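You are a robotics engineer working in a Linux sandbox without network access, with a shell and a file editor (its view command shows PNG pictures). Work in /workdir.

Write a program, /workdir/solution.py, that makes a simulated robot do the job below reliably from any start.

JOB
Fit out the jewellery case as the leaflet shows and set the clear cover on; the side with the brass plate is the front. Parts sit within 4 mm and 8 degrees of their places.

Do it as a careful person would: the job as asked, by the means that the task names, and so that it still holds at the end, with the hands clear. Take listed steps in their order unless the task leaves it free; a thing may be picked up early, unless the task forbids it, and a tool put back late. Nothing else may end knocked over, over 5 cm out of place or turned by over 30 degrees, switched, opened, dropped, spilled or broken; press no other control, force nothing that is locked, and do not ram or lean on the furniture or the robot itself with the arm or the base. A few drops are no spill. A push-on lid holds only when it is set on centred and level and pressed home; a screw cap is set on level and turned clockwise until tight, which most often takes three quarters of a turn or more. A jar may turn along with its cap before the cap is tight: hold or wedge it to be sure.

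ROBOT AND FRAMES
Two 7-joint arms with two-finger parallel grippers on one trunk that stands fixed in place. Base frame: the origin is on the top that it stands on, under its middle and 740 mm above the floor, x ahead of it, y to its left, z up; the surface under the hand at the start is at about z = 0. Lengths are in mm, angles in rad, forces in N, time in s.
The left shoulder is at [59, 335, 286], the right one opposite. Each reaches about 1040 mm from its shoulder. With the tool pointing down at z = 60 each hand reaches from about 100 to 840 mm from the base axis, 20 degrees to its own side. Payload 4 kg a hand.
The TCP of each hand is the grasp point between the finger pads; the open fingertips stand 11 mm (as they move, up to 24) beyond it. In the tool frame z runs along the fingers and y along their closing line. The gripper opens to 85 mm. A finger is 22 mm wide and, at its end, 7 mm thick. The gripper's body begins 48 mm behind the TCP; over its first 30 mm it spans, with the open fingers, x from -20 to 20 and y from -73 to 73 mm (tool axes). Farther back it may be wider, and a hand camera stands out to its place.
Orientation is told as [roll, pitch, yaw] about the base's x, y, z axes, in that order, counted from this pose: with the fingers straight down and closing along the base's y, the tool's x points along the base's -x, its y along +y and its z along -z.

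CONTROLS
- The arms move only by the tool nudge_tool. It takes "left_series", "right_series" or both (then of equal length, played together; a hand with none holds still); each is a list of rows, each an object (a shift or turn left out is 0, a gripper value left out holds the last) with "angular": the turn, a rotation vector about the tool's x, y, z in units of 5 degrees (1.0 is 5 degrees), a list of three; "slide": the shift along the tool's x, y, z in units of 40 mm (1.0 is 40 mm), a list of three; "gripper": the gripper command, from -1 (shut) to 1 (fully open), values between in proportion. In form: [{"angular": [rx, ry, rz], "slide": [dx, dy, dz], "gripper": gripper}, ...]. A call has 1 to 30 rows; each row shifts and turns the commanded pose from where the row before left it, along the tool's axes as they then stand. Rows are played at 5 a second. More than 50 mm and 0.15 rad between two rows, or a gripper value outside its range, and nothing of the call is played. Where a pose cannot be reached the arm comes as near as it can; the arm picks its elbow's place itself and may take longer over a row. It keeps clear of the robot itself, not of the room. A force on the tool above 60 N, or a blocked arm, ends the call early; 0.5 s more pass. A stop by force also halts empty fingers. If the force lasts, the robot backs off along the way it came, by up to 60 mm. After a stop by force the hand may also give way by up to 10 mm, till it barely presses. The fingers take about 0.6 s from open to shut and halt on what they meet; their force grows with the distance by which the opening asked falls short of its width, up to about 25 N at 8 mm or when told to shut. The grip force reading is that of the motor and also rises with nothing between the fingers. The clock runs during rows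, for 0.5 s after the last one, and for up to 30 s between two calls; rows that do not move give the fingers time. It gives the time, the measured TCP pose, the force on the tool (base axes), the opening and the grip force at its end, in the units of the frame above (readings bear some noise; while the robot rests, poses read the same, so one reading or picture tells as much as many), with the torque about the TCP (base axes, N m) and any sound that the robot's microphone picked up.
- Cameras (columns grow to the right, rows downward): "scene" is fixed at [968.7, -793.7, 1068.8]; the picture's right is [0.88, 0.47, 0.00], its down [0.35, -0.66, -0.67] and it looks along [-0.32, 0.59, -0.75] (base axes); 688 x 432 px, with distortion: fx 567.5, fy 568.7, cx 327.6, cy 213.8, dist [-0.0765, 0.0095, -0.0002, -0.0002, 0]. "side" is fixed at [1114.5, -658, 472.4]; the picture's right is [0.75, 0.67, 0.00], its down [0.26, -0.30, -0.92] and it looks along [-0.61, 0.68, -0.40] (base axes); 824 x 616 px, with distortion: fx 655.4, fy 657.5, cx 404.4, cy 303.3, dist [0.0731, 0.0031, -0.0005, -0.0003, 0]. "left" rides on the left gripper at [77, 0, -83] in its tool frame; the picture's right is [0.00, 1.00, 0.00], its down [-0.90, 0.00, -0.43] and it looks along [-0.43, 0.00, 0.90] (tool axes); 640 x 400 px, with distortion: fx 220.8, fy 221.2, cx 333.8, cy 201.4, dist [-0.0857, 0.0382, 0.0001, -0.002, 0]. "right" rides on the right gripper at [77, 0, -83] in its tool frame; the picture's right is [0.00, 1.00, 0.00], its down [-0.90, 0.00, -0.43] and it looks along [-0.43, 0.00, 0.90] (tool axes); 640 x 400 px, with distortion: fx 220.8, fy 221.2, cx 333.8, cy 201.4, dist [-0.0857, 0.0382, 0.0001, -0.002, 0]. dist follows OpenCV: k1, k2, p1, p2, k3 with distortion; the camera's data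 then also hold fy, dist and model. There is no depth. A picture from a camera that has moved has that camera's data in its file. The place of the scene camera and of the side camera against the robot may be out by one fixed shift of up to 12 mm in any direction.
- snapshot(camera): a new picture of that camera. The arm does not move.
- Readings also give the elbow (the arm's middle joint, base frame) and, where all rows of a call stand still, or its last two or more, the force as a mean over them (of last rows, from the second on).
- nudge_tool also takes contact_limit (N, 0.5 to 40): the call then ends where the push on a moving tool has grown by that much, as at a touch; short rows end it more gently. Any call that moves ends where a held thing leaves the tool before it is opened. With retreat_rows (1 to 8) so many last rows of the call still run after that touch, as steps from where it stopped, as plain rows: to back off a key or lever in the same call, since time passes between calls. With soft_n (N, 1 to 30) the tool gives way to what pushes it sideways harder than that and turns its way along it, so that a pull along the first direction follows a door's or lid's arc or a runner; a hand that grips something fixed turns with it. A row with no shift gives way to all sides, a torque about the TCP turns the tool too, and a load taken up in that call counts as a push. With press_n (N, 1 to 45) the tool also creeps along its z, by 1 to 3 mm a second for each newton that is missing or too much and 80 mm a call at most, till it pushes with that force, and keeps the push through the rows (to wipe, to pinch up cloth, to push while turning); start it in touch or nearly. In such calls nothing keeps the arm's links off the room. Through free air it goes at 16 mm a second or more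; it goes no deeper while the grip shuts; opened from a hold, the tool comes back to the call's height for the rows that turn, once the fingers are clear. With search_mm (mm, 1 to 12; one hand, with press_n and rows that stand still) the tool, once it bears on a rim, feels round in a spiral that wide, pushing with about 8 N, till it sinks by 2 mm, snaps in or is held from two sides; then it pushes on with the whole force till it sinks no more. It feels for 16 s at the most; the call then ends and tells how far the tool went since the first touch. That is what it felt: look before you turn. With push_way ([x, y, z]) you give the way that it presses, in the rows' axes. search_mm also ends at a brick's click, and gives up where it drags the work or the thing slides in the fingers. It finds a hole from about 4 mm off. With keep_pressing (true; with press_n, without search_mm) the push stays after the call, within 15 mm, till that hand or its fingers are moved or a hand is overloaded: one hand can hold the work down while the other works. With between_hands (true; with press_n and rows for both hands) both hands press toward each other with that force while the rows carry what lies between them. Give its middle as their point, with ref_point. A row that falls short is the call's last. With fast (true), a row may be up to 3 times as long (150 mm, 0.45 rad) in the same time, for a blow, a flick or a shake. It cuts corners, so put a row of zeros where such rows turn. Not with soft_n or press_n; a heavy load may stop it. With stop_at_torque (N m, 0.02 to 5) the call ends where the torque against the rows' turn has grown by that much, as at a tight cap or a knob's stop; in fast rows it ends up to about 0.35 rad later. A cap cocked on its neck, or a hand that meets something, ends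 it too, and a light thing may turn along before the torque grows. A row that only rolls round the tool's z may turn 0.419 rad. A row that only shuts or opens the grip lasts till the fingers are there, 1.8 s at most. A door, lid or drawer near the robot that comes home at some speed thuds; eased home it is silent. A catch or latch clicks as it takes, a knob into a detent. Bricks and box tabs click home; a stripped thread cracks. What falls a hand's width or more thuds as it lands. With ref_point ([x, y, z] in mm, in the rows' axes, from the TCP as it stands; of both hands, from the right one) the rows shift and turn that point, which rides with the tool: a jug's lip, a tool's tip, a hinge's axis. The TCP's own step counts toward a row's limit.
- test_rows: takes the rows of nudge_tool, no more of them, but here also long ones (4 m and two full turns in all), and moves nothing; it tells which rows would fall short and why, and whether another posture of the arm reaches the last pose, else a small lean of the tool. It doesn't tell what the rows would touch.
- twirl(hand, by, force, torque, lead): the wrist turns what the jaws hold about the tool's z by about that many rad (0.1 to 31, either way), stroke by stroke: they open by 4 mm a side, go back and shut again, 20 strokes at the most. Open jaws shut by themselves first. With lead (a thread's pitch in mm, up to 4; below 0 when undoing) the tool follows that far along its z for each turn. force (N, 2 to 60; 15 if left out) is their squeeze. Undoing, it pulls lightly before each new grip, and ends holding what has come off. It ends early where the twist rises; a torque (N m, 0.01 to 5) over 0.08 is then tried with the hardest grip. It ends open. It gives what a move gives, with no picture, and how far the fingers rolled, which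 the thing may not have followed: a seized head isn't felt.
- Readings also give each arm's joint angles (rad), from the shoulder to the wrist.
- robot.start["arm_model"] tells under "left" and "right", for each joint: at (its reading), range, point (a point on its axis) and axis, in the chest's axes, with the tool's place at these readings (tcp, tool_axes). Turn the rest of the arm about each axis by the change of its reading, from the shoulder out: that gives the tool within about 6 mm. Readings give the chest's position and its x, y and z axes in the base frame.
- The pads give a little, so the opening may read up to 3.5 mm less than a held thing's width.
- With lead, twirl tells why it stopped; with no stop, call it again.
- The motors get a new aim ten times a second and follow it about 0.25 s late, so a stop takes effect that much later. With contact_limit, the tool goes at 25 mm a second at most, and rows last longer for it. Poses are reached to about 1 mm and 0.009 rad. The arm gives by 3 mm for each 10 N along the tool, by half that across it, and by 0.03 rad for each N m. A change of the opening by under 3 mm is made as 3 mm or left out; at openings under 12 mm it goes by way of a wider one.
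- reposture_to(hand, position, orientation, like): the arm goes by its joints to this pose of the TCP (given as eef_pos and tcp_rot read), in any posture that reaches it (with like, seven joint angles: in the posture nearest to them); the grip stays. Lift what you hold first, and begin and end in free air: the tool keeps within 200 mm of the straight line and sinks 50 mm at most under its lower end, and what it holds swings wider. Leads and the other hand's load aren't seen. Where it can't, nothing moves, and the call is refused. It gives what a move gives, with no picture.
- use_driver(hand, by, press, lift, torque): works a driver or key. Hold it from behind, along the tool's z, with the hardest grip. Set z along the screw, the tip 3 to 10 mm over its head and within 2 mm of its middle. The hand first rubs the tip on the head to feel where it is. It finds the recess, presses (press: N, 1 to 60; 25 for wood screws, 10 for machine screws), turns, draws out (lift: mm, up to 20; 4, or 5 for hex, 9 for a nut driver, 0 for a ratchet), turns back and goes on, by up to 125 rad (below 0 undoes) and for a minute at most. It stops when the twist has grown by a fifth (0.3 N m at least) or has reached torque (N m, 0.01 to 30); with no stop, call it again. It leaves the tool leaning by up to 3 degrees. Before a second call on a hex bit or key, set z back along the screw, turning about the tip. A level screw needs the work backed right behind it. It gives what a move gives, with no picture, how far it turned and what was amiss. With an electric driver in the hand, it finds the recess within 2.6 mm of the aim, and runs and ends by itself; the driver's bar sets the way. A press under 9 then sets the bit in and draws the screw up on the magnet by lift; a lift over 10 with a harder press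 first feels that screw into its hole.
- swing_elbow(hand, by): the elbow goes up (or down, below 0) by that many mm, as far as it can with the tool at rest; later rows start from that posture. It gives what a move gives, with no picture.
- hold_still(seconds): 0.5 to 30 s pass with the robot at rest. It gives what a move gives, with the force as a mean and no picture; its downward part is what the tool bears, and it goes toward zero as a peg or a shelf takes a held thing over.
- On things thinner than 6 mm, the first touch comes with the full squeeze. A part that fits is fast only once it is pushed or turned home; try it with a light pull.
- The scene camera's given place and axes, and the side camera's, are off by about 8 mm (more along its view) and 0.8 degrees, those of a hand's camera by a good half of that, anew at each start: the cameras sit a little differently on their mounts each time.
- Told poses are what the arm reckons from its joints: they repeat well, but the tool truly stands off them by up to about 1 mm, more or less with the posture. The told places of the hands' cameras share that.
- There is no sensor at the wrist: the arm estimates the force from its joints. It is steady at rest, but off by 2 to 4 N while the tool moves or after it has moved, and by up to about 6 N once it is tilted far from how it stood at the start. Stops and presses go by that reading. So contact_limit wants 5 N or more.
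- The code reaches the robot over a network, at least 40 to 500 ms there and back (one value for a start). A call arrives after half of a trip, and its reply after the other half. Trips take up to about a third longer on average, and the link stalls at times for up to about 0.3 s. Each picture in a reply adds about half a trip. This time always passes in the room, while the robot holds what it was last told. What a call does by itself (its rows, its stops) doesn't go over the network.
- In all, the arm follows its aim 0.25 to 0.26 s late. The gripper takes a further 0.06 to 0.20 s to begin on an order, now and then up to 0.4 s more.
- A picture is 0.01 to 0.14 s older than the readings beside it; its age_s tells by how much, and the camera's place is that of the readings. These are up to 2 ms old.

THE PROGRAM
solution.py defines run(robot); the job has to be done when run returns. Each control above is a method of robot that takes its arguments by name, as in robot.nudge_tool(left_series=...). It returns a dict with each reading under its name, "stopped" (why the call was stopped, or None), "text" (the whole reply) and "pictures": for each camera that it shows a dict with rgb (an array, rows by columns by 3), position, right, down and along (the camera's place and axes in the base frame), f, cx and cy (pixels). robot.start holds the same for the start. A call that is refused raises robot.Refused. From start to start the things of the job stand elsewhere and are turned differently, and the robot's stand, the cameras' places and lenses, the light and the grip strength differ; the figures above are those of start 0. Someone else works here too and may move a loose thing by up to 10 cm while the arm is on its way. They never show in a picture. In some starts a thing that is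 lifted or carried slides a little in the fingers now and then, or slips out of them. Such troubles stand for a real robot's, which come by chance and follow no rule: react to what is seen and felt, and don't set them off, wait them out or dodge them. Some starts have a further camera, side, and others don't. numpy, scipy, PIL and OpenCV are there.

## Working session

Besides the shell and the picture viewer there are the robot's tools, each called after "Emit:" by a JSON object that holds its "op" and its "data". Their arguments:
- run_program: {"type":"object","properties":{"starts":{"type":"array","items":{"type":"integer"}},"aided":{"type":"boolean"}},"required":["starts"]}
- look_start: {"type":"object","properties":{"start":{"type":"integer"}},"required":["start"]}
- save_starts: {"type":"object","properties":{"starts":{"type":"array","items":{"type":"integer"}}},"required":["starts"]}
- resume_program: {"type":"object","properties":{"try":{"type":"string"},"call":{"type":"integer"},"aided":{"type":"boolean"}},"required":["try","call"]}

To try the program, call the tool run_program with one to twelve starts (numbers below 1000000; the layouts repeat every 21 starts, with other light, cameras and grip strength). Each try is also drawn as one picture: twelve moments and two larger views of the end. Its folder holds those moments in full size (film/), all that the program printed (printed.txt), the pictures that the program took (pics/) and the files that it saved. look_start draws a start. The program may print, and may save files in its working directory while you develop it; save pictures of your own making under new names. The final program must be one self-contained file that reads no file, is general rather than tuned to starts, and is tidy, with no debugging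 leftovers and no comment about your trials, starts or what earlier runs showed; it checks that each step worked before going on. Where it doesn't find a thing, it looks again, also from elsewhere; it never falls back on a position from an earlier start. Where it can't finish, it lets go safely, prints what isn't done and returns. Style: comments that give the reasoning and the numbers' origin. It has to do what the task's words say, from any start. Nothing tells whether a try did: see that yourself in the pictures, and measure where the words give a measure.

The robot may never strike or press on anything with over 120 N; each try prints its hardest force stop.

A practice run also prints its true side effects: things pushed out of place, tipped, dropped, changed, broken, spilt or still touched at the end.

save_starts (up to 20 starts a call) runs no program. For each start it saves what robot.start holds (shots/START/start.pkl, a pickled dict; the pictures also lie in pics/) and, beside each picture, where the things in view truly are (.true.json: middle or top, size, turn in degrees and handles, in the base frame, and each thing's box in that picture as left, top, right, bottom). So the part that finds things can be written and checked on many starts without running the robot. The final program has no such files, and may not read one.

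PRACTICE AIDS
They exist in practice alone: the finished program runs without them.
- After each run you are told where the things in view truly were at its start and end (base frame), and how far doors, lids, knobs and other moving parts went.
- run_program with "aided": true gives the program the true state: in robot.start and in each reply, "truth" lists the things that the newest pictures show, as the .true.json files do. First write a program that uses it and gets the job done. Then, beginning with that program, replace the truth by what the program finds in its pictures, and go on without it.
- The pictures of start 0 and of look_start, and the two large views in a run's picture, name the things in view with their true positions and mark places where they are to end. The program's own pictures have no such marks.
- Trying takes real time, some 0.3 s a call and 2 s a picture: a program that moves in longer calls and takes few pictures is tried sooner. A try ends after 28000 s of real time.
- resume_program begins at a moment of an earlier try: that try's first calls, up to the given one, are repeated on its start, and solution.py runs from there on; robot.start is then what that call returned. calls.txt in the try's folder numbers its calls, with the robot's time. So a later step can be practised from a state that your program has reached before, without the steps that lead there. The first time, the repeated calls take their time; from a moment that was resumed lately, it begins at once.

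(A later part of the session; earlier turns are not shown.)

```bash
cd /workdir; cat dev/p6_grips.py; sed -n 1,330p dev/p7_job.py
```

```text
# -------------------------------------------------------------------------------------- grips

class Grip:
    """A way to hold a shape: the tool's pose in the shape's frame, and the width between the pads."""

    def __init__(self, closing, approach, tips, width, cost=0.0, seats=False, give=4.0, short=0.0):
        self.T = pose(tips - tip_reach(width) * approach, np.stack([np.cross(closing, approach), closing, approach], 1))
        self.width, self.cost = width, cost
        self.seats = seats  # whether the part can be put in the case like this
        self.give = give    # how much less than the width the opening may read
        self.short = short  # how far over its seat the part is when the fingertips meet the rim

    def holds(self, gap):
        return max(1.5, self.width - self.give) < gap < self.width + 4


@functools.lru_cache(None)
def grips(shape):
    x, y, z = axes = np.eye(3)
    if shape in (LONG, SHORT):
        # From above, between two crossings, with one end about under the camera; the posts that hold a
        # short one in the rack leave only its top half free there.
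        ahead, tips = (25.5, -8) if shape is LONG else (-20, -1)
        by_top = [Grip(s * y, -z, (-s * ahead, 0, tips), 4, seats=True) for s in (-1, 1)]
        return by_top + [Grip(s * y, -end * x, end * (shape.high[0] - 18) * x, 4) for s in (-1, 1) for end in (-1, 1)]
    if shape in (CONE, COVER):
        tips, width = ((0, 0, 22), 19) if shape is CONE else ((0, 0, 62), 22)
        frames = [(turn(z=k * math.pi / 4) @ turn(x=tilt * DEG), k, tilt) for k in range(8) for tilt in range(-60, 61, 10)]
        return [Grip(T[:3, 0], -T[:3, 2], tips, width, k % 2, abs(tilt) <= 20) for T, k, tilt in frames]
    found = []
    for k, sign, angle, depth in itertools.product(range(3), (-1, 1), np.arange(36) * 10 * DEG, (4, 11.5, 22)):
        approach = turn(*angle * axes[k])[:3, :3] @ axes[k - 1]
        surface = -shape.solids[0].span(np.zeros(3), -approach[None])[1] * approach
        tips = surface + depth * approach
        # A cell has no room for the fingers, so a part that is held deep slides down its last 11 mm alone.
        short = max(0, RIM - FLOOR - shape.high[2] - tips[2] + 11 * abs(approach[1]))
        seats = k == 0 and depth > 4 and approach[2] < -0.93 and short < 13
        # A roll may then bounce off its wall; a pillow fills its cell, and turns easily in a shallow grip.
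        cost = k + {4: 20, 11.5: 4 * (shape is PILLOW), 22: 4 * (shape is ROLL)}[depth]
        found.append(Grip(sign * axes[k], approach, tips, 2 * shape.high[k], cost, seats, 14 if shape is PILLOW else 4, short))
    return found


def scoops(thing):
    """Grips across a fallen divider, down to its lowest edge, all along it."""
    shape, x = thing.shape, np.array([1.0, 0, 0])
    down = unit(-thing.T[2, :3] * (0, 1, 1))
    across, reach = np.cross(x, down), shape.high[0] - 5
    width, depth = 2 * abs(across) @ shape.high, abs(down) @ shape.high
    # Off the middle, so that the other hand has room; the squeeze may turn it to any of its widths.
    return [Grip(sign * across, down, side * place * x + (depth - 0.5) * down, width, place / 25, give=width)
            for place in np.linspace(13, reach, round(reach / 10)) for side in (-1, 1) for sign in (-1, 1)]


def uprighted(T):
    """A divider's pose, rolled about its length till its faces are plumb."""
    return T @ turn(x=-math.atan2(T[2, 1], T[2, 2]))


def flat_on_pads(held):
    """The pose in the tool's frame that a squeeze turns a divider to, when it comes to bear on its faces."""
    held = held @ turn(x=math.atan(held[1, 2] / held[1, 1]))
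    return shift(y=-held[1, 3]) @ held


@functools.lru_cache(None)
def hand_shape(gap, whole=False):
    """The gripper in the tool's frame; the whole hand takes in its camera and the wrist."""
    rest = [box((38, 98), (-25, 25), (-125, -68)), box((-45, 45), (-45, 45), (-350, -170))]
    return Shape("hand", "dark", gripper(gap) + rest * whole, spacing=50)


@functools.lru_cache(None)
def hand_points(gap):
    return np.vstack([solid.wire for solid in hand_shape(gap, True).solids])


def way_in(T):
    """The way that the open fingers come down round a part: as plumb as their planes allow."""
    return unit(np.array([0, 0, -1]) + T[2, 1] * T[:3, 1])


def hands_apart(A, gap, B, other_gap):
    """The room between two hands at those tool poses and openings."""
    return hand_shape(other_gap, True).distance(apply(inv(B) @ A, hand_points(gap)[::2])).min()


def arms_apart(one, A, other, B):
    """Whether two arms at tool poses (arrays of them) keep clear: their links are up to 100 mm thick."""
    return norm(one.bones(A)[..., None, :] - other.bones(B)[..., None, :, :], axis=-1).min(axis=(-2, -1)) > 150


@functools.lru_cache(None)
def slants():
    """Tool poses at the origin, slanted so that a second hand has room beside them."""
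    return np.array([pointing_down((0, 0, 0), yaw * DEG) @ turn(*tilt * DEG * axis) for yaw in range(0, 360, 15)
                     for axis in np.eye(3)[:2] for tilt in (-60, -45, -30, 30, 45, 60)])


def strain(arm, T):
    """How awkward tool poses (an array of them) are for an arm; infinite where they are out of reach."""
    wrist, tilt = arm.wrist(T), np.arccos(np.clip(-T[..., 2, 2], -1, 1))
    stretch = np.maximum(norm(wrist, axis=-1), norm(wrist + (0, 0, 50), axis=-1))  # with room to lift
    slope, bend, roll = arm.posture(T)
    # A flatter upper arm grazes the leaflet; the wrist flips round when straight and ends at 2.04 rad.
    possible = (stretch < arm.REACH) & (slope > 0.26) & (bend > 0.5) & (bend < 1.9) & (abs(roll) < 2.2) & (tilt < 66 * DEG)
    return np.where(possible, tilt / (8 * DEG) + (roll / (90 * DEG)) ** 2 + 3 * ramp(slope, 0.6, 0.26), np.inf)


# ------------------------------------------------------------------------------------ the job

HALF_TURN = turn(z=math.pi)  # every part looks the same after it

# A planned move of a part, either to a rest (a pose in the base frame) or to its seat (in the case's).
Move = collections.namedtuple("Move", "arm grip opening rest seat")

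# A held part: its pose in the tool's frame, and where it can be put back.
Load = collections.namedtuple("Load", "shape grip held origin")


# Where to aim, off the measured place, try after try: the steps are about as long as a seat has play.
BIASES = (0, 0), (0, 1), (1, 0), (-1, 0), (0, -1), (1, 1), (-1, 1), (1, -1), (-1, -1)


def way_into_seat(shape, seat, near, bias, short):
    """The poses by which a part goes into its seat, in the case's frame.

    near is a divider's end (+-1) that is under the camera. The way ends 7 mm below where the part
    is expected to stop, which is short mm over its seat.
    """
    rim = RIM - FLOOR
    if shape in DIVIDERS:
        # Only 0.6 mm is free at each end. So one end dips in first, well short of its wall, and
        # slides up against it; then the other end has all the room and is lowered.
        corner = shift(near * shape.high[0], 0, -12)
        dipped, level = corner @ turn(y=near * 9 / (2 * shape.high[0])) @ inv(corner), np.eye(4)
        steps = ((-1.6, rim + 3, dipped), (-1.6, rim - 5, dipped), (1.0, rim - 5, dipped), (1.0, rim - 6, level),
                 (0.3, rim - 9, level), (0, -7, level))
        return [seat @ shift(near * (x + 1.2 * bias[0]), near * 0.9 * bias[1], z) @ T for x, z, T in steps]
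    steps = (0, rim + 8), (0, short - 7)
    if shape is ROLL and seat[1, 3] < -33.5:
        # The first roll of a cell comes down clear of the wall and is pushed to it, to make room.
        steps, bias = ((3, rim + 8), (3, short + 4), (-2, short + 4), (-1.8, short - 7)), (bias[0], 0)
    aside = np.multiply(bias, 2.5 if shape is COVER else 1.2)
    return [shift(aside[0], aside[1] + y, z) @ seat for y, z in steps]


class Job:
    def __init__(self, robot):
        readings = dict(robot.start)
        self.left, self.right = self.arms = [Arm(robot, side, readings) for side in ("left", "right")]
        self.case = None
        self.back = 230.0   # the x of the leaflet's foot
        self.baskets = []
        self.loose = []     # the parts that are still to go in
        self.seated = []    # (shape, pose in the case's frame) of those that are in
        self.phantoms = []  # look-alikes that a close look has ruled out
        self.setbacks = 0   # troubles since the last part went in

    def things(self, *but):
        """All that is known to be on the bench."""
        inside = [Thing(shape, self.case.T @ T) for shape, T in self.seated]
        return [thing for thing in (self.case, *inside, *self.loose, *self.baskets) if thing and thing not in but]

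    def partner(self, arm):
        return self.right if arm is self.left else self.left

    # ---- getting about

    def clear(self, T, gap, things, margin=2.5, floor=BOARD + 1.5):
        """Whether the hand can come down to the pose T, at that opening, and touch nothing."""
        points = apply(T, hand_points(round(gap)))
        x, _, z = points.T
        if (z < np.clip(1.9 * (self.back + 12 - x), floor, 280)).any():  # the leaflet rises at 62 degrees to 265 mm
            return False
        points = np.vstack([points[z < 100 - up] - up * way_in(T) for up in (0, 10, 25, 45)])
        for thing in things:
            near = points[norm(points - thing.middle, axis=1) < thing.shape.radius + margin]
            if len(near) and thing.distance(near).min() < margin:
                return False
        return True

    def park(self, arm):
        """Takes an arm up and out to its own side."""
        if norm(arm.tool[:3, 3] - arm.home[:3, 3]) > 10:
            arm.go(arm.at_height(arm.tool, 320), arm.home)

    def travel(self, arm, goal):
        """Goes up, over and down to goal, once the other arm is out of the way."""
        self.park(self.partner(arm))
        points, radius = hand_points(round(arm.gap)), 60
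        points = points[points[:, 2] > -130]
        if arm.load:
            corners = apply(arm.load.held, arm.load.shape.corners)
            points, radius = np.vstack([points, corners]), max(radius, norm(corners[:, :2], axis=1).max() + 15)
        hang = max(-(points @ T[2, :3]).min() for T in (arm.tool, goal))
        start, end = arm.tool[:3, 3] * (1, 1, 0), goal[:3, 3] * (1, 1, 0)
        way, top = unit(end - start), RIM
        for thing in self.things():
            outline = apply(thing.T, thing.shape.points)
            aside = outline * (1, 1, 0) - start
            aside -= np.outer(np.clip(aside @ way, 0, norm(end - start)), way)
            top = outline[norm(aside, axis=1) < radius, 2].max(initial=top)
        height = max(top + 18 + hang, arm.tool[2, 3], goal[2, 3])
        up = arm.at_height(arm.tool, height)
        out = shift(x=max(0, self.back + radius - up[0, 3]) if arm.load else 0) @ up  # to turn clear of the leaflet
        arm.go(up, out, arm.at_height(goal, height), goal)

    def can_join(self, arm, T, other):
        """Whether an arm can go between its parking place and the pose T while its partner stands at the pose other."""
        over = arm.at_height(T, 320)
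        way = np.array(arm.path(arm.home, over, 40, 0) + arm.path(over, T, 40, 0))
        return (arms_apart(arm, way, self.partner(arm), other).all() and self.clear(T, 85, self.things(), 15, 60)
                and all(hands_apart(there, 85, other, 24) > 25 for there in way[::-1]))

    def join(self, arm, T):
        """Brings a parked arm, with open fingers, up to its partner."""
        arm.set_gap(85)
        arm.go(arm.at_height(T, 320), T)

    # ---- finding the case and the parts

    def survey(self):
        """Pictures of the whole bench, from higher than the leaflet; each further time from elsewhere."""
        views, aside = [], (0, 60, -60)[self.setbacks % 3]
        for arm, inner, outer in ((self.right, -40, -310), (self.left, 180, 450)):
            for x, y in ((430, inner), (590, inner), (590, outer), (430, outer)):
                self.travel(arm, arm.within_reach(pointing_down((x, y + aside, 310), math.pi)))
                arm.set_gap(85)
                views.append(arm.look())
        return views

    def circle_case(self, arm):
        """Pictures of the case from above, turned three ways, and from outside its long sides."""
        T = self.case.T
        out = heading(T[:3, 3] - arm.shoulder)
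        places = [(twist * DEG, T[:2, 3], z, 0) for twist, z in ((70, 130), (180, 170), (290, 130))]
        for normal in (T[:2, 1], -T[:2, 1]):
            if normal[0] > -0.5:  # the side toward the robot is too close to the leaflet
                twist = np.clip((heading(normal) - out + math.pi) % (2 * math.pi), 70 * DEG, 290 * DEG)
                places.append((twist, T[:2, 3] + (190 - 15 * self.setbacks) * normal, 130, CAMERA[0]))
        views = []
        for twist, place, z, back in sorted(places, key=lambda entry: entry[0]):
            self.travel(arm, arm.within_reach(pointing_down((*place, z), out + twist) @ shift(x=-back)))
            views.append(arm.look())
        return views

    def brass(self, views, side):
        """How much yellower and lighter the plinth's side is over the plate's 60 mm than beside it.

        It comes to under 0.15 at the back and over 0.45 at the front; None if no view shows it.
        """
        x, z = np.meshgrid(np.arange(-60, 61, 3), (3.5, 5, 6.5))
        face = apply(self.case.T, np.stack([x, 0 * x + 82.5 * side, z], axis=-1))
        results = []
        for view in views:
            way, pixels = apply(inv(self.case.T), view.pose[:3, 3]) - (0, 82 * side, 5), view.project(face)
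            if 8 * view.focal[0] * side * way[1] / (way @ way) > 2 and view.free(pixels).mean() > 0.9:
                logs = np.log(view.read(view.rgb, pixels) + 6)
                gold = 2 * logs[..., 1] - logs[..., 2]
                results.append(np.median(gold[abs(x) < 26]) - np.median(gold[abs(x) > 34]))
        return np.median(results) if results else None

    def get_bearings(self):
        """Finds the case and its front, how the cameras sit on their mounts, and all the parts."""
        for arm in self.arms:
            arm.eye = Eye()
        views = self.survey()
        self.back = leaflet_edge(views)
        places = footprints(views, self.bench, 1, *STANDING[CASE])
        if not places:
            raise Trouble("the case is not to be seen")
        self.case = Thing(CASE, shift(*places[0][:2]) @ turn(z=places[0][2]))
        close = []
        for arm in (self.right, self.left):
            close += self.circle_case(arm)
            own = [view for view in views + close if view.eye is arm.eye]
            self.case.T, support = fit(CASE, own, self.case.T, (0.003, 0.003, 0.5, 50, 50, 0.7),
                                       (20, 14, 10, 6, 4, 2.5, 2, 1.5, 1.5), eye=arm.eye)
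            note("calibrated", arm.side, support, arm.eye.fix, self.case.T, true(self.case))  # dev
            if support < 0.68:  # it comes to 0.8 or more if the case has stood still
                raise Trouble("the pictures of the case disagree")
            arm.eye.doubt = 1.5
        gold = [0.3 if value is None else value for value in (self.brass(close, side) for side in (-1, 1))]
        note("gold", gold, "back", self.back)  # dev
        if abs(gold[0] - gold[1]) < 0.1:
            raise Trouble("the brass plate is not to be seen")
        if gold[1] > gold[0]:
            self.case.T = self.case.T @ HALF_TURN
        self.baskets = find_baskets(views, self.back, self.case.T[1, 3])
        note("baskets", [b.T for b in self.baskets])  # dev
        self.take_stock(views)

    @property
    def bench(self):
        return self.back, 800, -560, 700

    def take_stock(self, views):
        """Searches the bench for all parts that aren't in the case yet."""
        counts = collections.Counter(shape for shape, _ in STEPS[len(self.seated):])
        self.loose = []
        for shape in sorted(counts, key=lambda shape: shape is not COVER):  # its glints could pass for dividers
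            self.loose += search(shape, views, self.bench, counts[shape], self.things() + self.phantoms)
        for thing in self.loose: note("found", thing.shape.name, thing.T, true(thing))  # dev

    def fit_case(self, views, T, reaches, others=()):
        """Fits the case, with what is in it, from the pose T on; gives its pose and least support."""
        shape = case_with(min(len(self.seated), 4))
        others = [*others, *(Thing(other, T @ seat) for other, seat in self.seated[4:])]
        T, _ = fit(shape, views, laid_flat(CASE, T, 0), UPRIGHT, reaches, others=others)
        return T, least_support(shape, views, T, others)

    def track_case(self, views, others=()):
        """Measures the case anew, as it slides when pushed; False if it isn't about where it was."""
        # A narrow search can miss it, a wide one can stray to a board's edge.
        T, support = max((self.fit_case(views, self.case.T, (20, 14, 10, 6, 4, 2.5, 2, 1.5)[first:], others)
                          for first in (5, 3, 0)), key=lambda result: result[1])
        note("  case", support, inv(self.case.T) @ T, true(Thing(CASE, T)))  # dev
        if support <= 0.55: show(views, [(CASE, T)])  # dev
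        if support > 0.55:  # it comes to over 0.65 in its place and under 0.5 beside it
            self.case.T = T
        return support > 0.55

    def find_case(self, views, others=()):
        """Finds the case anew, as someone may have moved it; its front is where it turned least."""
        guesses = [self.case.T]
        for x, y, yaw, _ in footprints(views, self.bench, 2, *STANDING[CASE]):
            guesses += [shift(x, y) @ turn(z=yaw + k * math.pi / 2) for k in range(4)
                        if math.cos(yaw + k * math.pi / 2 - heading(self.case.T[:, 0])) > 0]
        fits = [self.fit_case(nearest_views(views, T[:3, 3], 2), T, (14, 10, 6, 4, 2.5, 2, 1.5), others) for T in guesses]
        T, support = max(fits, key=lambda result: result[1])
        note("  find case", [s for _, s in fits], inv(self.case.T) @ T, true(Thing(CASE, T)))  # dev
        if support < 0.4:
            raise Trouble("the case is not to be seen")
        self.case.T = T

    def close_views(self, arm, thing, T):
        """Pictures of a thing from either side and from over it, the hand turned as in the pose T."""
        top = apply(thing.T, thing.shape.corners)[:, 2].max()
        over = pointing_down((*T[:2, 3], top + 55), heading(T[:3, 1]) - math.pi / 2)
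        goals = sorted((over @ shift(-45, y) for y in (-115, 115)), key=lambda T: norm((T - arm.tool)[:3, 3]))
        views = []
        for goal in (over, *goals) if norm(arm.tool[:2, 3] - T[:2, 3]) < 20 else (*goals, over):
            while not self.clear(arm.within_reach(goal), 85, self.things(), 12):
                goal = shift(4, 0, 10) @ goal
            self.travel(arm, arm.within_reach(goal))
            arm.set_gap(85)
            views.append(arm.look())
        return views

    def facing(self, thing):
        """The nearer arm, and a pose over a thing with the fingers across its x and the camera outward."""
        arm = min(self.arms, key=lambda arm: norm(arm.shoulder - thing.middle))
        along = thing.T[:3, 0] * np.sign(thing.T[:2, 0] @ (arm.shoulder - thing.middle)[:2])
        return arm, pointing_down(thing.middle, heading(along))

    def inspect(self, thing, arm, T):
        """Measures a loose part from close by, the hand turned as in the pose T."""
        shape, views, others = thing.shape, self.close_views(arm, thing, T), self.things(thing)
        T, merit = refit(shape, views, thing.T, others, (12, 8, 6, 4, 2.5, 2, 1.5))
        note("inspect", shape.name, T, merit, "was", thing.T, true(Thing(shape, T)))  # dev
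        if merit < SURE:
            upright = fit_upright(shape, views, *thing.middle[:2], heading(T[:, 0]), others)
            T, merit = fit_about(shape, views, *max((T, merit), upright, key=lambda result: result[1]), others)
            note("  again", T, merit, true(Thing(shape, T)))  # dev
        show(views, [(shape, T)], others)  # dev
        if merit < FOUND:
            self.phantoms = [thing, *self.phantoms][:2]
            raise Trouble(f"the {shape.name} is not where it was")
        thing.T = T

    # ---- planning

    def free_spots(self, thing):
        """Places where a board is seen to be bare, with room for a part, the roomiest first."""
        arm = min(self.arms, key=lambda arm: norm(arm.shoulder - thing.middle))
        over = pointing_down((*(thing.T[:2, 3] + self.case.T[:2, 3]) / 2, 230), math.pi)
        views = []
        for y in (-70, 70):
            self.travel(arm, arm.within_reach(shift(y=y) @ over))
            views.append(arm.look())
        x, y, board = map_from_above(views, "board", (BOARD,), self.bench)
        cells = np.stack([x, y, 0 * x + BOARD + 14], axis=-1)
        for other in self.things(thing):  # the board shows through the cover
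            board[other.distance(cells.reshape(-1, 3)).reshape(x.shape) < 5] = 0
        room = CELL * cv2.distanceTransform((board > 0.7).astype(np.uint8), cv2.DIST_L2, 5)
        spots = []
        while len(spots) < 12 and room.max() > norm(thing.shape.high[:2]) + 4:
            spots.append(cells.reshape(-1, 3)[room.argmax(), :2])
            room[np.hypot(x - spots[-1][0], y - spots[-1][1]) < 35] = 0
        note("spots", spots)  # dev
        return spots

    def plan(self, thing, seat, spots=()):
        """The cost of the easiest way from where a part lies to its seat, and the first move of it.

        The way may lead over rests on the spots, to change hands or to stand the part up. It is
        the shortest path through poses and grips; only the grips on that path are tested for room.
        """
        shape, things, seats = thing.shape, self.things(thing), (seat, seat @ HALF_TURN)
        start, slack = thing.T, 0
        if shape in DIVIDERS:  # the squeeze rights one that leans a little
            if abs(start[2, 1]) > 0.6 or start[2, 2] < 0:
                return math.inf, None
            start, slack = uprighted(start), 24 * abs(start[2, 1])
        attitudes = [np.eye(4)]
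        if shape in (ROLL, PILLOW):
            attitudes += [turn(*sign * math.pi / 2 * axis) for sign in (-1, 1) for axis in np.eye(3)[:2]]
        rests = [resting(shape, attitude, *spot, yaw, BOARD)
                 for spot in spots for attitude in attitudes for yaw in np.arange(12) * 30 * DEG]
        poses = np.array([start, *rests, *(self.case.T @ T for T in seats)])
        holds = list(itertools.product(self.arms, grips(shape)))
        tools = poses[:, None] @ np.array([grip.T for grip in grips(shape)])
        cost = np.hstack([np.where(abs(tools[..., 2, 1]) < 0.35, strain(arm, tools), np.inf) for arm in self.arms])
        cost += [grip.cost / 2 for _, grip in holds]
        cost[1:-2] += np.repeat(0.2 * np.arange(len(spots)), 12 * len(attitudes))[:, None]
        cost[-2:, [not grip.seats for _, grip in holds]] = np.inf

        @functools.lru_cache(None)
        def opening(at, hold):
            grip = holds[hold][1]
            return next((grip.width + slack + spare for spare, margin in ([(18, 6)] if at else [(18, 2.5), (9, 2.5), (6, 1)])
                         if self.clear(poses[at] @ grip.T, grip.width + slack + spare, things, margin)), None)

        while True:
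            lying = np.r_[np.full(len(rests) + 1, np.inf), 0, 0]  # the cost from each pose on
            for _ in range(3):
                held = (cost + lying[:, None]).min(axis=0)        # and from each grip on
                lying[:-2] = 10 + (cost[:-2] + held).min(axis=1)
            if lying[0] == np.inf:
                return math.inf, None
            path, at = [], 0
            while at <= len(rests) and len(path) < 6:
                hold = np.argmin(cost[at] + held)
                path.append((at, hold))
                at = np.argmin(cost[:, hold] + lying)
                path.append((at, hold))
```

```bash
cd /workdir; sed -n 331,649p dev/p7_job.py; cat dev/devhooks.py; cat dev/brief.sh dev/ctx.sh
```

```text
            cramped = [step for step in path if step[0] <= len(rests) and not opening(*step)]
            if not cramped:
                to, hold = path[1]
                note("  plan", lying[0], [(holds[h][0].side, poses[a], poses[a] @ holds[h][1].T) for a, h in path] if rests else "")  # dev
                goal = (rests[to - 1], None) if to <= len(rests) else (None, seats[to - len(rests) - 1])
                return lying[0], Move(*holds[hold], opening(0, hold), *goal)
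            cost[cramped[0]] = np.inf

    def plan_hand_over(self, giver, shape, held, seat, relay=True):
        """The easiest way to pass a divider, held at that pose in the tool's frame, to the other hand.

        Gives its cost, the giver's pose for it, and the taker's move. A taker that can't reach the
        seat only relays the divider: it holds an end, till the giver has taken it by the top.
        """
        taker, options = self.partner(giver), []
        poses = np.array([shift(self.back + x, y) for x in (130, 200) for y in (-80, 0, 80, 160)])
        poses = (poses[:, None] @ slants()).reshape(-1, 4, 4)
        poses[:, 2, 3] = 130 - (poses[:, 2, :3] @ apply(held, shape.corners).T).min(axis=1)  # just over the cover
        for grip in grips(shape):
            if hands_apart(grip.T, 26, inv(held), 24) < 4 or not (grip.seats or relay):
                continue
            if grip.seats:
                onward, end = min(((strain(taker, self.case.T @ T @ grip.T), T) for T in (seat, seat @ HALF_TURN)),
                                  key=lambda option: option[0])
            else:
                onward, end = 20 + self.plan_hand_over(taker, shape, inv(grip.T), seat, False)[0], None
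            costs = onward + strain(giver, poses) + strain(taker, poses @ held @ grip.T)
            options += [(costs[k], poses[k], Move(taker, grip, 26, None, end)) for k in np.flatnonzero(costs < np.inf)]
        for cost, T, move in sorted(options, key=lambda option: option[0]):
            there = T @ held @ move.grip.T
            if (arms_apart(giver, T, taker, there) and self.clear(T, 24, self.things(), 15, 60)
                    and self.can_join(taker, there @ shift(z=-70), T) and self.can_join(giver, T @ shift(z=-70), there)):
                return cost, T, move
        return math.inf, None, None

    # ---- handling

    def take(self, arm, shape, grip, T, origin):
        """Notes that a hand holds a part that is at the pose T; its camera measures how it sits there."""
        view = arm.look()
        axes = view.tool[:3, :3]
        centred = shift(*axes[:, 1] * (axes[:, 1] @ (view.tool - T @ grip.T)[:3, 3])) @ T
        T, support = fit(shape, [view], centred, (0.001, 0.001, 0.03, 1, 2, 0.02), (4, 2.5, 2, 1.5), axes, self.things())
        note("  in hand", support, "moved", inv(centred) @ T, true(Thing(shape, T)))  # dev
        show([view], [(shape, T)], self.things())  # dev
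        arm.load = Load(shape, grip, inv(view.tool) @ T, T if origin is None else origin)

    def squeeze(self, arm, shape, grip):
        gap = arm.set_gap(0)
        note("gripped", shape.name, gap, arm.read("grasp_force"), arm.tool, arm.read("ft_force"))  # dev
        if not grip.holds(gap):
            raise Trouble(f"the fingers did not close on the {shape.name}")

    def pick(self, thing, move):
        """Grips a part, and measures how it sits in the fingers while it still stands."""
        arm, shape = move.arm, thing.shape
        start = uprighted(thing.T) if shape in DIVIDERS else thing.T
        T = start @ move.grip.T
        self.travel(arm, shift(*-40 * way_in(T)) @ T)
        arm.set_gap(move.opening)
        arm.go(T, step=5, contact_limit=12)
        self.squeeze(arm, shape, move.grip)
        self.loose.remove(thing)
        self.take(arm, shape, move.grip, start, None)

    def scoop(self, thing, seat):
        """Grips a fallen divider across its width; gives the arm that holds it, or None if it is hemmed in."""
        shape, things, options = thing.shape, self.things(thing), []
        for arm, grip in itertools.product(self.arms, scoops(thing)):
            T = thing.T @ grip.T
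            spare = next((spare for spare in (12, 8, 5) if self.clear(T, grip.width + spare, things, 0.7, -5)), None)
            if spare and strain(arm, T) < math.inf:
                options.append((strain(arm, T) + grip.cost + 15 / spare, arm, grip, grip.width + spare))
        tried = []
        for _, arm, grip, opening in sorted(options, key=lambda option: option[0]):
            T = thing.T @ grip.T
            if any(abs(grip.T[0, 3] - place) < 18 for place in tried):
                continue
            if self.plan_hand_over(arm, shape, inv(grip.T), seat)[0] == math.inf:
                continue
            tried.append(grip.T[0, 3])
            self.travel(arm, T @ shift(z=-45))
            arm.set_gap(opening)
            arm.go(T @ shift(z=-14), step=8, contact_limit=10)
            # The rack's posts and a board's edge may be in a finger's way: feel how deep the tips get.
            arm.feel(T @ shift(z=3), step=1.5, contact_limit=6)
            short = -(inv(T) @ arm.tool)[2, 3]
            note("  scoop", arm.side, grip.T[0, 3], grip.width, opening, "short by", short, arm.read("ft_force"))  # dev
            if short < 1.5:
                self.squeeze(arm, shape, grip)
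                self.loose.remove(thing)
                view = arm.look()
                show([view], [(shape, thing.T)], self.things())  # dev
                arm.load = Load(shape, grip, inv(view.tool) @ thing.T, thing.T)
                return arm
            arm.go(T @ shift(z=-45), step=15)
        return None

    def hand_over(self, giver, seat, relay=True):
        """Has the other hand take a scooped divider by its faces; gives that hand's move."""
        shape, held, origin = giver.load.shape, giver.load.held, giver.load.origin
        for attempt in range(3):
            _, T, move = self.plan_hand_over(giver, shape, held, seat, relay)
            if not move:
                break
            taker = move.arm
            note("  hand over", giver.side, T, T @ held @ move.grip.T)  # dev
            self.travel(giver, T)
            self.join(taker, T @ held @ move.grip.T @ shift(z=-70))
            views, expected = [giver.look(), taker.look()], giver.tool @ held
            hand = Thing(hand_shape(round(giver.gap)), giver.tool)
            if giver.gap > 8:
                fits = [fit(shape, views, expected @ turn(x=roll * DEG), FREE, (10, 7, 4, 2.5, 2, 2), others=[hand])
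                        for roll in (0, -20, 20, -45, 45)]
            else:  # held by its faces, it shows both cameras only its edge, which gives no depth
                part = giver.tool @ flat_on_pads(held)
                fits = [fit(shape, views[1:], part, (0.001, 0.001, 0.05, 0.02, 5, 0.02), (10, 7, 4, 2.5, 2), part[:3, :3], [hand])]
            part, support = max(fits, key=lambda result: result[1])
            note("  passing", [s for _, s in fits], inv(expected) @ part, true(Thing(shape, part)))  # dev
            show(views, [(shape, part)], [hand])  # dev
            if support < FOUND:
                break
            held, there = inv(giver.tool) @ part, part @ move.grip.T
            giver.load = giver.load._replace(held=held)
            if norm(rotvec(inv(taker.tool) @ there)) < 15 * DEG:
                taker.set_gap(move.opening)
                taker.go(there @ shift(z=-30), there, step=5, contact_limit=10)
                self.squeeze(taker, shape, move.grip)
                taker.load = Load(shape, move.grip, inv(taker.tool) @ part, resting(
                    shape, np.eye(4), *origin[:2, 3], heading(origin[:, 0]), BOARD))
                giver.load = None
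                giver.set_gap(giver.gap + 20)
                giver.go(giver.tool @ shift(z=-70), step=15)
                self.take(taker, shape, move.grip, part, taker.load.origin)
                return move
        raise Trouble(f"the {shape.name} could not be passed to the other hand")

    def drag(self, thing):
        """Presses on a part that leaves the fingers no room, and draws it toward where there is more."""
        skin, things = apply(thing.T, thing.shape.skin[0]), self.things(thing)

        def room(way):
            gaps = [min(other.distance(skin + share * way + (0, 0, 2)).min() for other in things) for share in (0.2, 0.5, 1)]
            return min(gaps[2], 25) + 5 * min(*gaps, 0) - max(0, self.back + 40 - (skin + way)[:, 0].min())

        ways = [apply(turn(z=heading(thing.T[:, 0]) + k * math.pi / 4), (50, 0, 0)) for k in range(8)]
        way = sorted(ways, key=room, reverse=True)[self.setbacks // 2 % 3]
        # Ahead of its middle, so that it trails straight.
        ahead = thing.middle + 0.4 * unit(way) * ((skin - thing.middle) @ unit(way)).max()
        near = skin[np.argsort(norm((skin - ahead)[:, :2], axis=1))[:20]]
        spot = (*near[:, :2].mean(axis=0), near[:, 2].max() + tip_reach(0))
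        options = [(strain(arm, T), arm, T) for arm in self.arms for k in range(8)
                   for T in [pointing_down(spot, heading(thing.T[:, 0]) + k * math.pi / 4)]
                   if all(self.clear(shift(*share * way) @ T, 0, things, 1, 0) for share in (0, 0.5, 1))]
        cost, arm, T = min(options, key=lambda option: option[0], default=(math.inf, None, None))
        note("  drag", thing.shape.name, way, cost, T)  # dev
        if cost < math.inf:
            self.travel(arm, shift(z=30) @ T)
            arm.set_gap(1)
            arm.feel(shift(z=-8) @ T, step=3, contact_limit=6)
            arm.feel(shift(*way) @ arm.tool, step=4, press_n=7)
            arm.go(shift(z=50) @ arm.tool, step=20)

    def let_go(self, arm):
        """Opens the fingers a little and draws them up off the part."""
        width, arm.load = arm.load.grip.width, None
        arm.set_gap(width + 10)
        arm.go(arm.within_reach(shift(*-35 * way_in(arm.tool)) @ arm.tool), step=15)

    def set_down(self, arm, rest):
        """Puts the held part down at a pose in the base frame."""
        load = arm.load
        T = rest @ inv(load.held)
        self.travel(arm, shift(z=35) @ T)
        arm.feel(shift(z=-10) @ T, step=3, contact_limit=12)
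        self.loose.append(Thing(load.shape, arm.tool @ load.held))
        self.let_go(arm)

    def line_up(self, arm, seat, rise):
        """Brings the held part over its seat, as seen by the camera that measured it; gives its pose in the hand."""
        shape, held = arm.load.shape, arm.load.held
        self.travel(arm, self.case.T @ shift(z=rise + 12) @ seat @ inv(held))
        for attempt in range(5):
            view, part = arm.look(), Thing(shape, arm.tool @ held)
            if not self.track_case([view], [part]):
                arm.go(arm.at_height(arm.tool, arm.tool[2, 3] + 110))
                self.find_case([arm.look()], [Thing(shape, arm.tool @ held)])
                self.travel(arm, self.case.T @ shift(z=rise + 12) @ seat @ inv(held))
                continue
            if shape in DIVIDERS:  # free of the rack and against the dark lining, its sides show best
                part.T, _ = fit(shape, [view], part.T, (0.001, 0.001, 0.03, 0.02, 2, 0.02), (3, 2, 1.5), arm.tool[:3, :3])
                note("  refit", inv(arm.tool @ held) @ part.T, _)  # dev
            show([view], [(shape, part.T), (CASE, self.case.T)], [part, *self.things(self.case)])  # dev
            goal = self.case.T @ shift(z=rise) @ seat
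            note("  miss", inv(goal) @ part.T, true(part))  # dev
            if apart(shape, part.T, goal) < 3:
                return inv(arm.tool) @ part.T
            arm.go(goal @ inv(held))
        raise Trouble(f"the {shape.name} could not be brought over its place")

    def insert(self, arm, seat):
        """Puts the held part into its seat, a pose in the case's frame, and lets go.

        One that meets a rim is lifted and tried a little to the side. A divider turns in the fingers
        at that, so it is put back first, which squares it again.
        """
        shape, short = arm.load.shape, arm.load.grip.short
        top = max([RIM] + [apply(T, other.corners)[:, 2].max() for other, T in self.seated if shape is not ROLL])
        held = self.line_up(arm, seat, top + 8 - apply(seat, shape.corners)[:, 2].min())
        over, home = arm.tool[2, 3], (self.case.T @ seat @ inv(held))[2, 3]
        for bias in [BIASES[(0, 1, 4, 3, 2)[self.setbacks % 5]]] if shape in DIVIDERS else BIASES:
            way = way_into_seat(shape, seat, np.sign(held[0, 0]), bias, short)
            arm.feel(*(self.case.T @ T @ inv(held) for T in way), step=2, contact_limit=8)
            note("  inserted, short by", arm.tool[2, 3] - home - short, short, bias, arm.read("ft_force"), arm.gap)  # dev
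            if shape is SHORT and 4 < arm.tool[2, 3] - home < 14:  # it bears on the other half of the joint, 12 mm up
                arm.play([{}] * 5, press_n=9, search_mm=2, push_way=(-arm.tool[2, :3]).tolist())
                arm.feel(shift(z=2) @ arm.tool, step=2)  # 9 N bend the arm by nearly 3 mm
                note("  searched, short by", arm.tool[2, 3] - home - short, short, arm.read("ft_force"))  # dev
            if arm.tool[2, 3] - home < max(9, short + 4):  # this low, its cell or grooves guide it the rest
                return self.let_go(arm)
            arm.go(arm.at_height(arm.tool, max(home + RIM - FLOOR + 8, arm.tool[2, 3] + 3)), step=4)
        show([arm.look()], [(shape, self.case.T @ seat), (CASE, self.case.T)], [])  # dev
        arm.go(arm.at_height(arm.tool, over + 12), step=8)
        raise Trouble(f"the {shape.name} did not go in")

    def check(self, arm, shape, seat, T):
        """Looks whether a part sits in its seat, the hand turned as in the pose T, and notes it."""
        thing = Thing(shape, self.case.T @ seat)
        views = self.close_views(arm, thing, T)
        good = self.track_case(views, [thing]) and sits(shape, views, self.case.T @ seat, self.things())
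        show(views, [(shape, self.case.T @ seat), (CASE, self.case.T)], self.things(self.case))  # dev
        if good:
            self.seated.append((shape, seat))
            self.phantoms, self.setbacks = [], 0
        return good

    def advance(self, shape, seat):
        """Makes one move toward getting a part of that shape into its seat."""
        plans = [(*self.plan(thing, seat), thing) for thing in self.loose if thing.shape is shape]
        if not plans:
            raise Trouble(f"no {shape.name} is to be seen")
        # One that has come to lie in the case is in the others' way.
        _, move, thing = min(plans, key=lambda plan: (self.case.distance(plan[2].middle * (1, 1, 0)) > 0, plan[0]))
        self.inspect(thing, *((move.arm, thing.T @ move.grip.T) if move else self.facing(thing)))
        _, move = self.plan(thing, seat)
        if not move and shape not in DIVIDERS:
            _, move = self.plan(thing, seat, self.free_spots(thing))
        if move:
            self.pick(thing, move)
        else:
            giver = self.scoop(thing, seat) if shape in DIVIDERS else None
            if not giver:
                self.drag(thing)
                raise Trouble(f"there was no room to grip the {shape.name}")
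            move = self.hand_over(giver, seat)
            if move.seat is None:
                move = self.hand_over(move.arm, seat, relay=False)
        if move.seat is None:
            self.set_down(move.arm, move.rest)
        else:
            self.insert(move.arm, move.seat)
            if not self.check(move.arm, shape, move.seat, move.arm.tool):
                raise Trouble(f"the {shape.name} does not sit in its place")

    def free_hands(self):
        """Puts back what a hand still holds."""
        for arm in sorted(self.arms, key=lambda arm: arm.load is not None):
            if arm.asked == 0:
                arm.play([{}] * 4)  # fingers that lost a part take a moment to shut
                if arm.load and arm.load.grip.holds(arm.gap):
                    self.set_down(arm, arm.load.origin)
                else:
                    arm.load = None
                    arm.set_gap(min(arm.gap + 10, 85))

    def recover(self):
        """Frees the hands and finds everything anew; the part at hand may have dropped into its seat."""
        self.free_hands()
        views = self.survey()
        self.find_case(views)
        shape, seat = STEPS[len(self.seated)]
        there = Thing(shape, self.case.T @ seat)
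        if shape is COVER or topside(shape, nearest_views(views, there.middle, 2), there.T) > 0.2:
            arm, T = self.facing(there)
            self.check(arm, shape, seat, T)
        self.take_stock(views)

    def withdraw(self):
        """Leaves the hands empty and clear of the work."""
        for attempt in range(3):
            try:
                self.free_hands()
                for arm in self.arms:
                    self.park(arm)
                return
            except Trouble as trouble:
                print(trouble)


def run(robot):
    job = Job(robot)
    step = job.get_bearings
    if restore(job): step = None  # dev
    while len(job.seated) < len(STEPS) and job.setbacks < 8:
        try:
            if step:
                step()
            else:
                checkpoint(job)  # dev
                job.advance(*STEPS[len(job.seated)])
            step = None
        except Trouble as trouble:
            note("TROUBLE", trouble)  # dev
            print(trouble)
            job.setbacks += 1
            step = step or job.recover
    job.withdraw()
    missing = [shape.name for shape, _ in STEPS[len(job.seated):]]
    print(f"Not in place: {', '.join(missing)}." if missing else "The case is fitted out and covered.")


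# ---- dev hooks
import time, pickle, os, traceback
_log=[None];_n=[0];_t0=time.time();_calls=[0];_pics=[]
def _fmt(a):
    if isinstance(a,np.ndarray) and a.shape==(4,4): return '<%.1f %.1f %.1f|%.1f %.1f %.1f>'%(*a[:3,3],*Rotation.from_matrix(a[:3,:3]).as_euler('xyz',degrees=True))
    if isinstance(a,np.ndarray): return str(a.round(1))
    if isinstance(a,(float,np.floating)): return '%.2f'%a
    if isinstance(a,(list,tuple)): return '['+' '.join(map(_fmt,a))+']'
    return str(a)
def note(*a):
    if _log[0] is None: _log[0]=open('log.txt','w')
    _log[0].write('%d %ds '%(_calls[0],time.time()-_t0)+' '.join(map(_fmt,a))+'\n');_log[0].flush()
def show(views,items,others=()):
    for v in views:
        z=2;im=cv2.resize((255*(v.rgb/255)**.8)[:,:,::-1].astype(np.uint8),None,fx=z,fy=z,interpolation=cv2.INTER_CUBIC)
        for sh,T in items:
            P,n,off,st=find_edges(v,sh,T,2,[o for o in others if o.shape is not sh or norm(o.T-T)>3]);q=v.project(apply(T,sh.points[P]))
            for a,o,s in zip(q,off,st): cv2.circle(im,tuple(((a+.5)*z).astype(int).tolist()),1,(0,255,0) if s>5 and abs(o)<1 else (0,0,255),-1)
        _n[0]+=1;cv2.imwrite('s%03d.jpg'%_n[0],im);note('    pic s%03d view %d'%(_n[0],getattr(v,'number',-1)))
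_look=Arm.look
def _look2(self):
    v=_look(self);v.number=len(_pics)
    _pics.append(dict(rgb=v.rgb.astype(np.uint8),position=v.told[:3,3],right=v.told[:3,0],down=v.told[:3,1],along=v.told[:3,2],f=v.focal[0],fy=v.focal[1],cx=v.centre[0],cy=v.centre[1],dist=v.dist,tool=v.tool,gap=v.gap,hand=self.side,tag='',fix=self.eye.fix.copy(),truth=_truth[0]));return v
Arm.look=_look2
_run=run;_truth=[None];_state=None
_NAMES={'cover':'case cover','case':'jewellery case'}
def true(th):
    tt=[t for t in (_truth[0] or []) if t['name']==_NAMES.get(th.shape.name,th.shape.name)]
    if not tt: return ''
    m=th.middle;t=min(tt,key=lambda t:norm(m-t['centre']))
    return 'ERR(%.0f %.0f %.0f|%.0f tilt %.0f/%s)'%(*(m-t['centre']),(heading(th.T[:,0])/DEG-t['yaw']+90)%180-90,lean(th.T)/DEG,t.get('tilt'))
_SH={s.name:s for s,_ in STEPS};_ck={}
def checkpoint(job):
    note('====',len(job.seated),STEPS[len(job.seated)][0].name if len(job.seated)<len(STEPS) else '')
    _ck[_calls[0]]=dict(baskets=[b.T for b in job.baskets],case=job.case.T,back=job.back,loose=[(t.shape.name,t.T) for t in job.loose],seated=[(s.name,T) for s,T in job.seated],
        arms=[(a.eye.fix,a.eye.table,a.asked) for a in job.arms],start=_start[0])
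    pickle.dump(_ck,open('ck.pkl','wb'))
def restore(job):
    if not _state: return False
    job.case=Thing(CASE,_state['case']);job.back=_state['back'];job.baskets=[Thing(BASKET,T) for T in _state.get('baskets',[])];job.loose=[Thing(_SH[n],T) for n,T in _state['loose']];job.seated=[(_SH[n],T) for n,T in _state['seated']]
    for a,(f,t,k) in zip(job.arms,_state['arms']): a.eye.fix,a.eye.table,a.asked,a.eye.doubt=f,t,k,1.5
    return True
_start=[None]
def run(robot):
    _start[0]=_state['start'] if _state else {k:v for k,v in robot.start.items() if k in('arm_model','chest position')}
    if _state: _calls[0]=_state['call']
    class Rec:
        start={**_start[0],**robot.start};Refused=robot.Refused
        def __getattr__(s,name):
            def f(**k):
                _calls[0]+=1;r=getattr(robot,name)(**k)
                if 'truth' in r and name=='snapshot': _truth[0]=r['truth']
                return r
            return f
    try: _run(Rec())
    except Exception as e:
        note(traceback.format_exc());print('CRASH',repr(e))
    finally:
        note('end');pickle.dump(dict(pics=_pics,truth=robot.start.get('truth')),open('data.pkl','wb'))
#!/bin/bash
# short digest of a run's log
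python3 - "$@" <<'P'
import sys,re
for r in sys.argv[1:]:
    print('#####',r);L=open(f'/workdir/runs/{r}/log.txt').read().splitlines()
    for l in L:
        m=re.search(r'ERR\((\S+) (\S+) (\S+)\|(\S+) tilt (\d+)/(\d+)',l);bad=False
        if m:
            e=[float(x) for x in m.groups()];bad=max(map(abs,e[:3]))>(3 if ' found ' in l else 2) or abs(e[3])>3 or abs(e[4]-e[5])>4
        s=re.search(r'short by (\S+)',l)
        if bad or re.search('TROUBLE|Traceback|Error|again|searched|left the|spots|not there',l) or (s and float(s[1])>3.5) or ('STOP' in l and 'as was asked' not in l): print(l[:210])
    print(L[-1])
P
#!/bin/bash
# ctx.sh run pattern nbefore [nth]
grep -v -E "    try|found |  plan " /workdir/runs/$1/log.txt | awk -v pat="$2" -v n=$3 -v k=${4:-1} '{L[NR]=$0} $0~pat{c++; if(c==k){for(i=NR-n;i<=NR;i++)print L[i]; exit}}' | sed -E 's/stopped in row/row/; s/the force on the tool changed by as much as was asked/TOUCH/; s/ +/ /g' | cut -c1-${5:-190}
```

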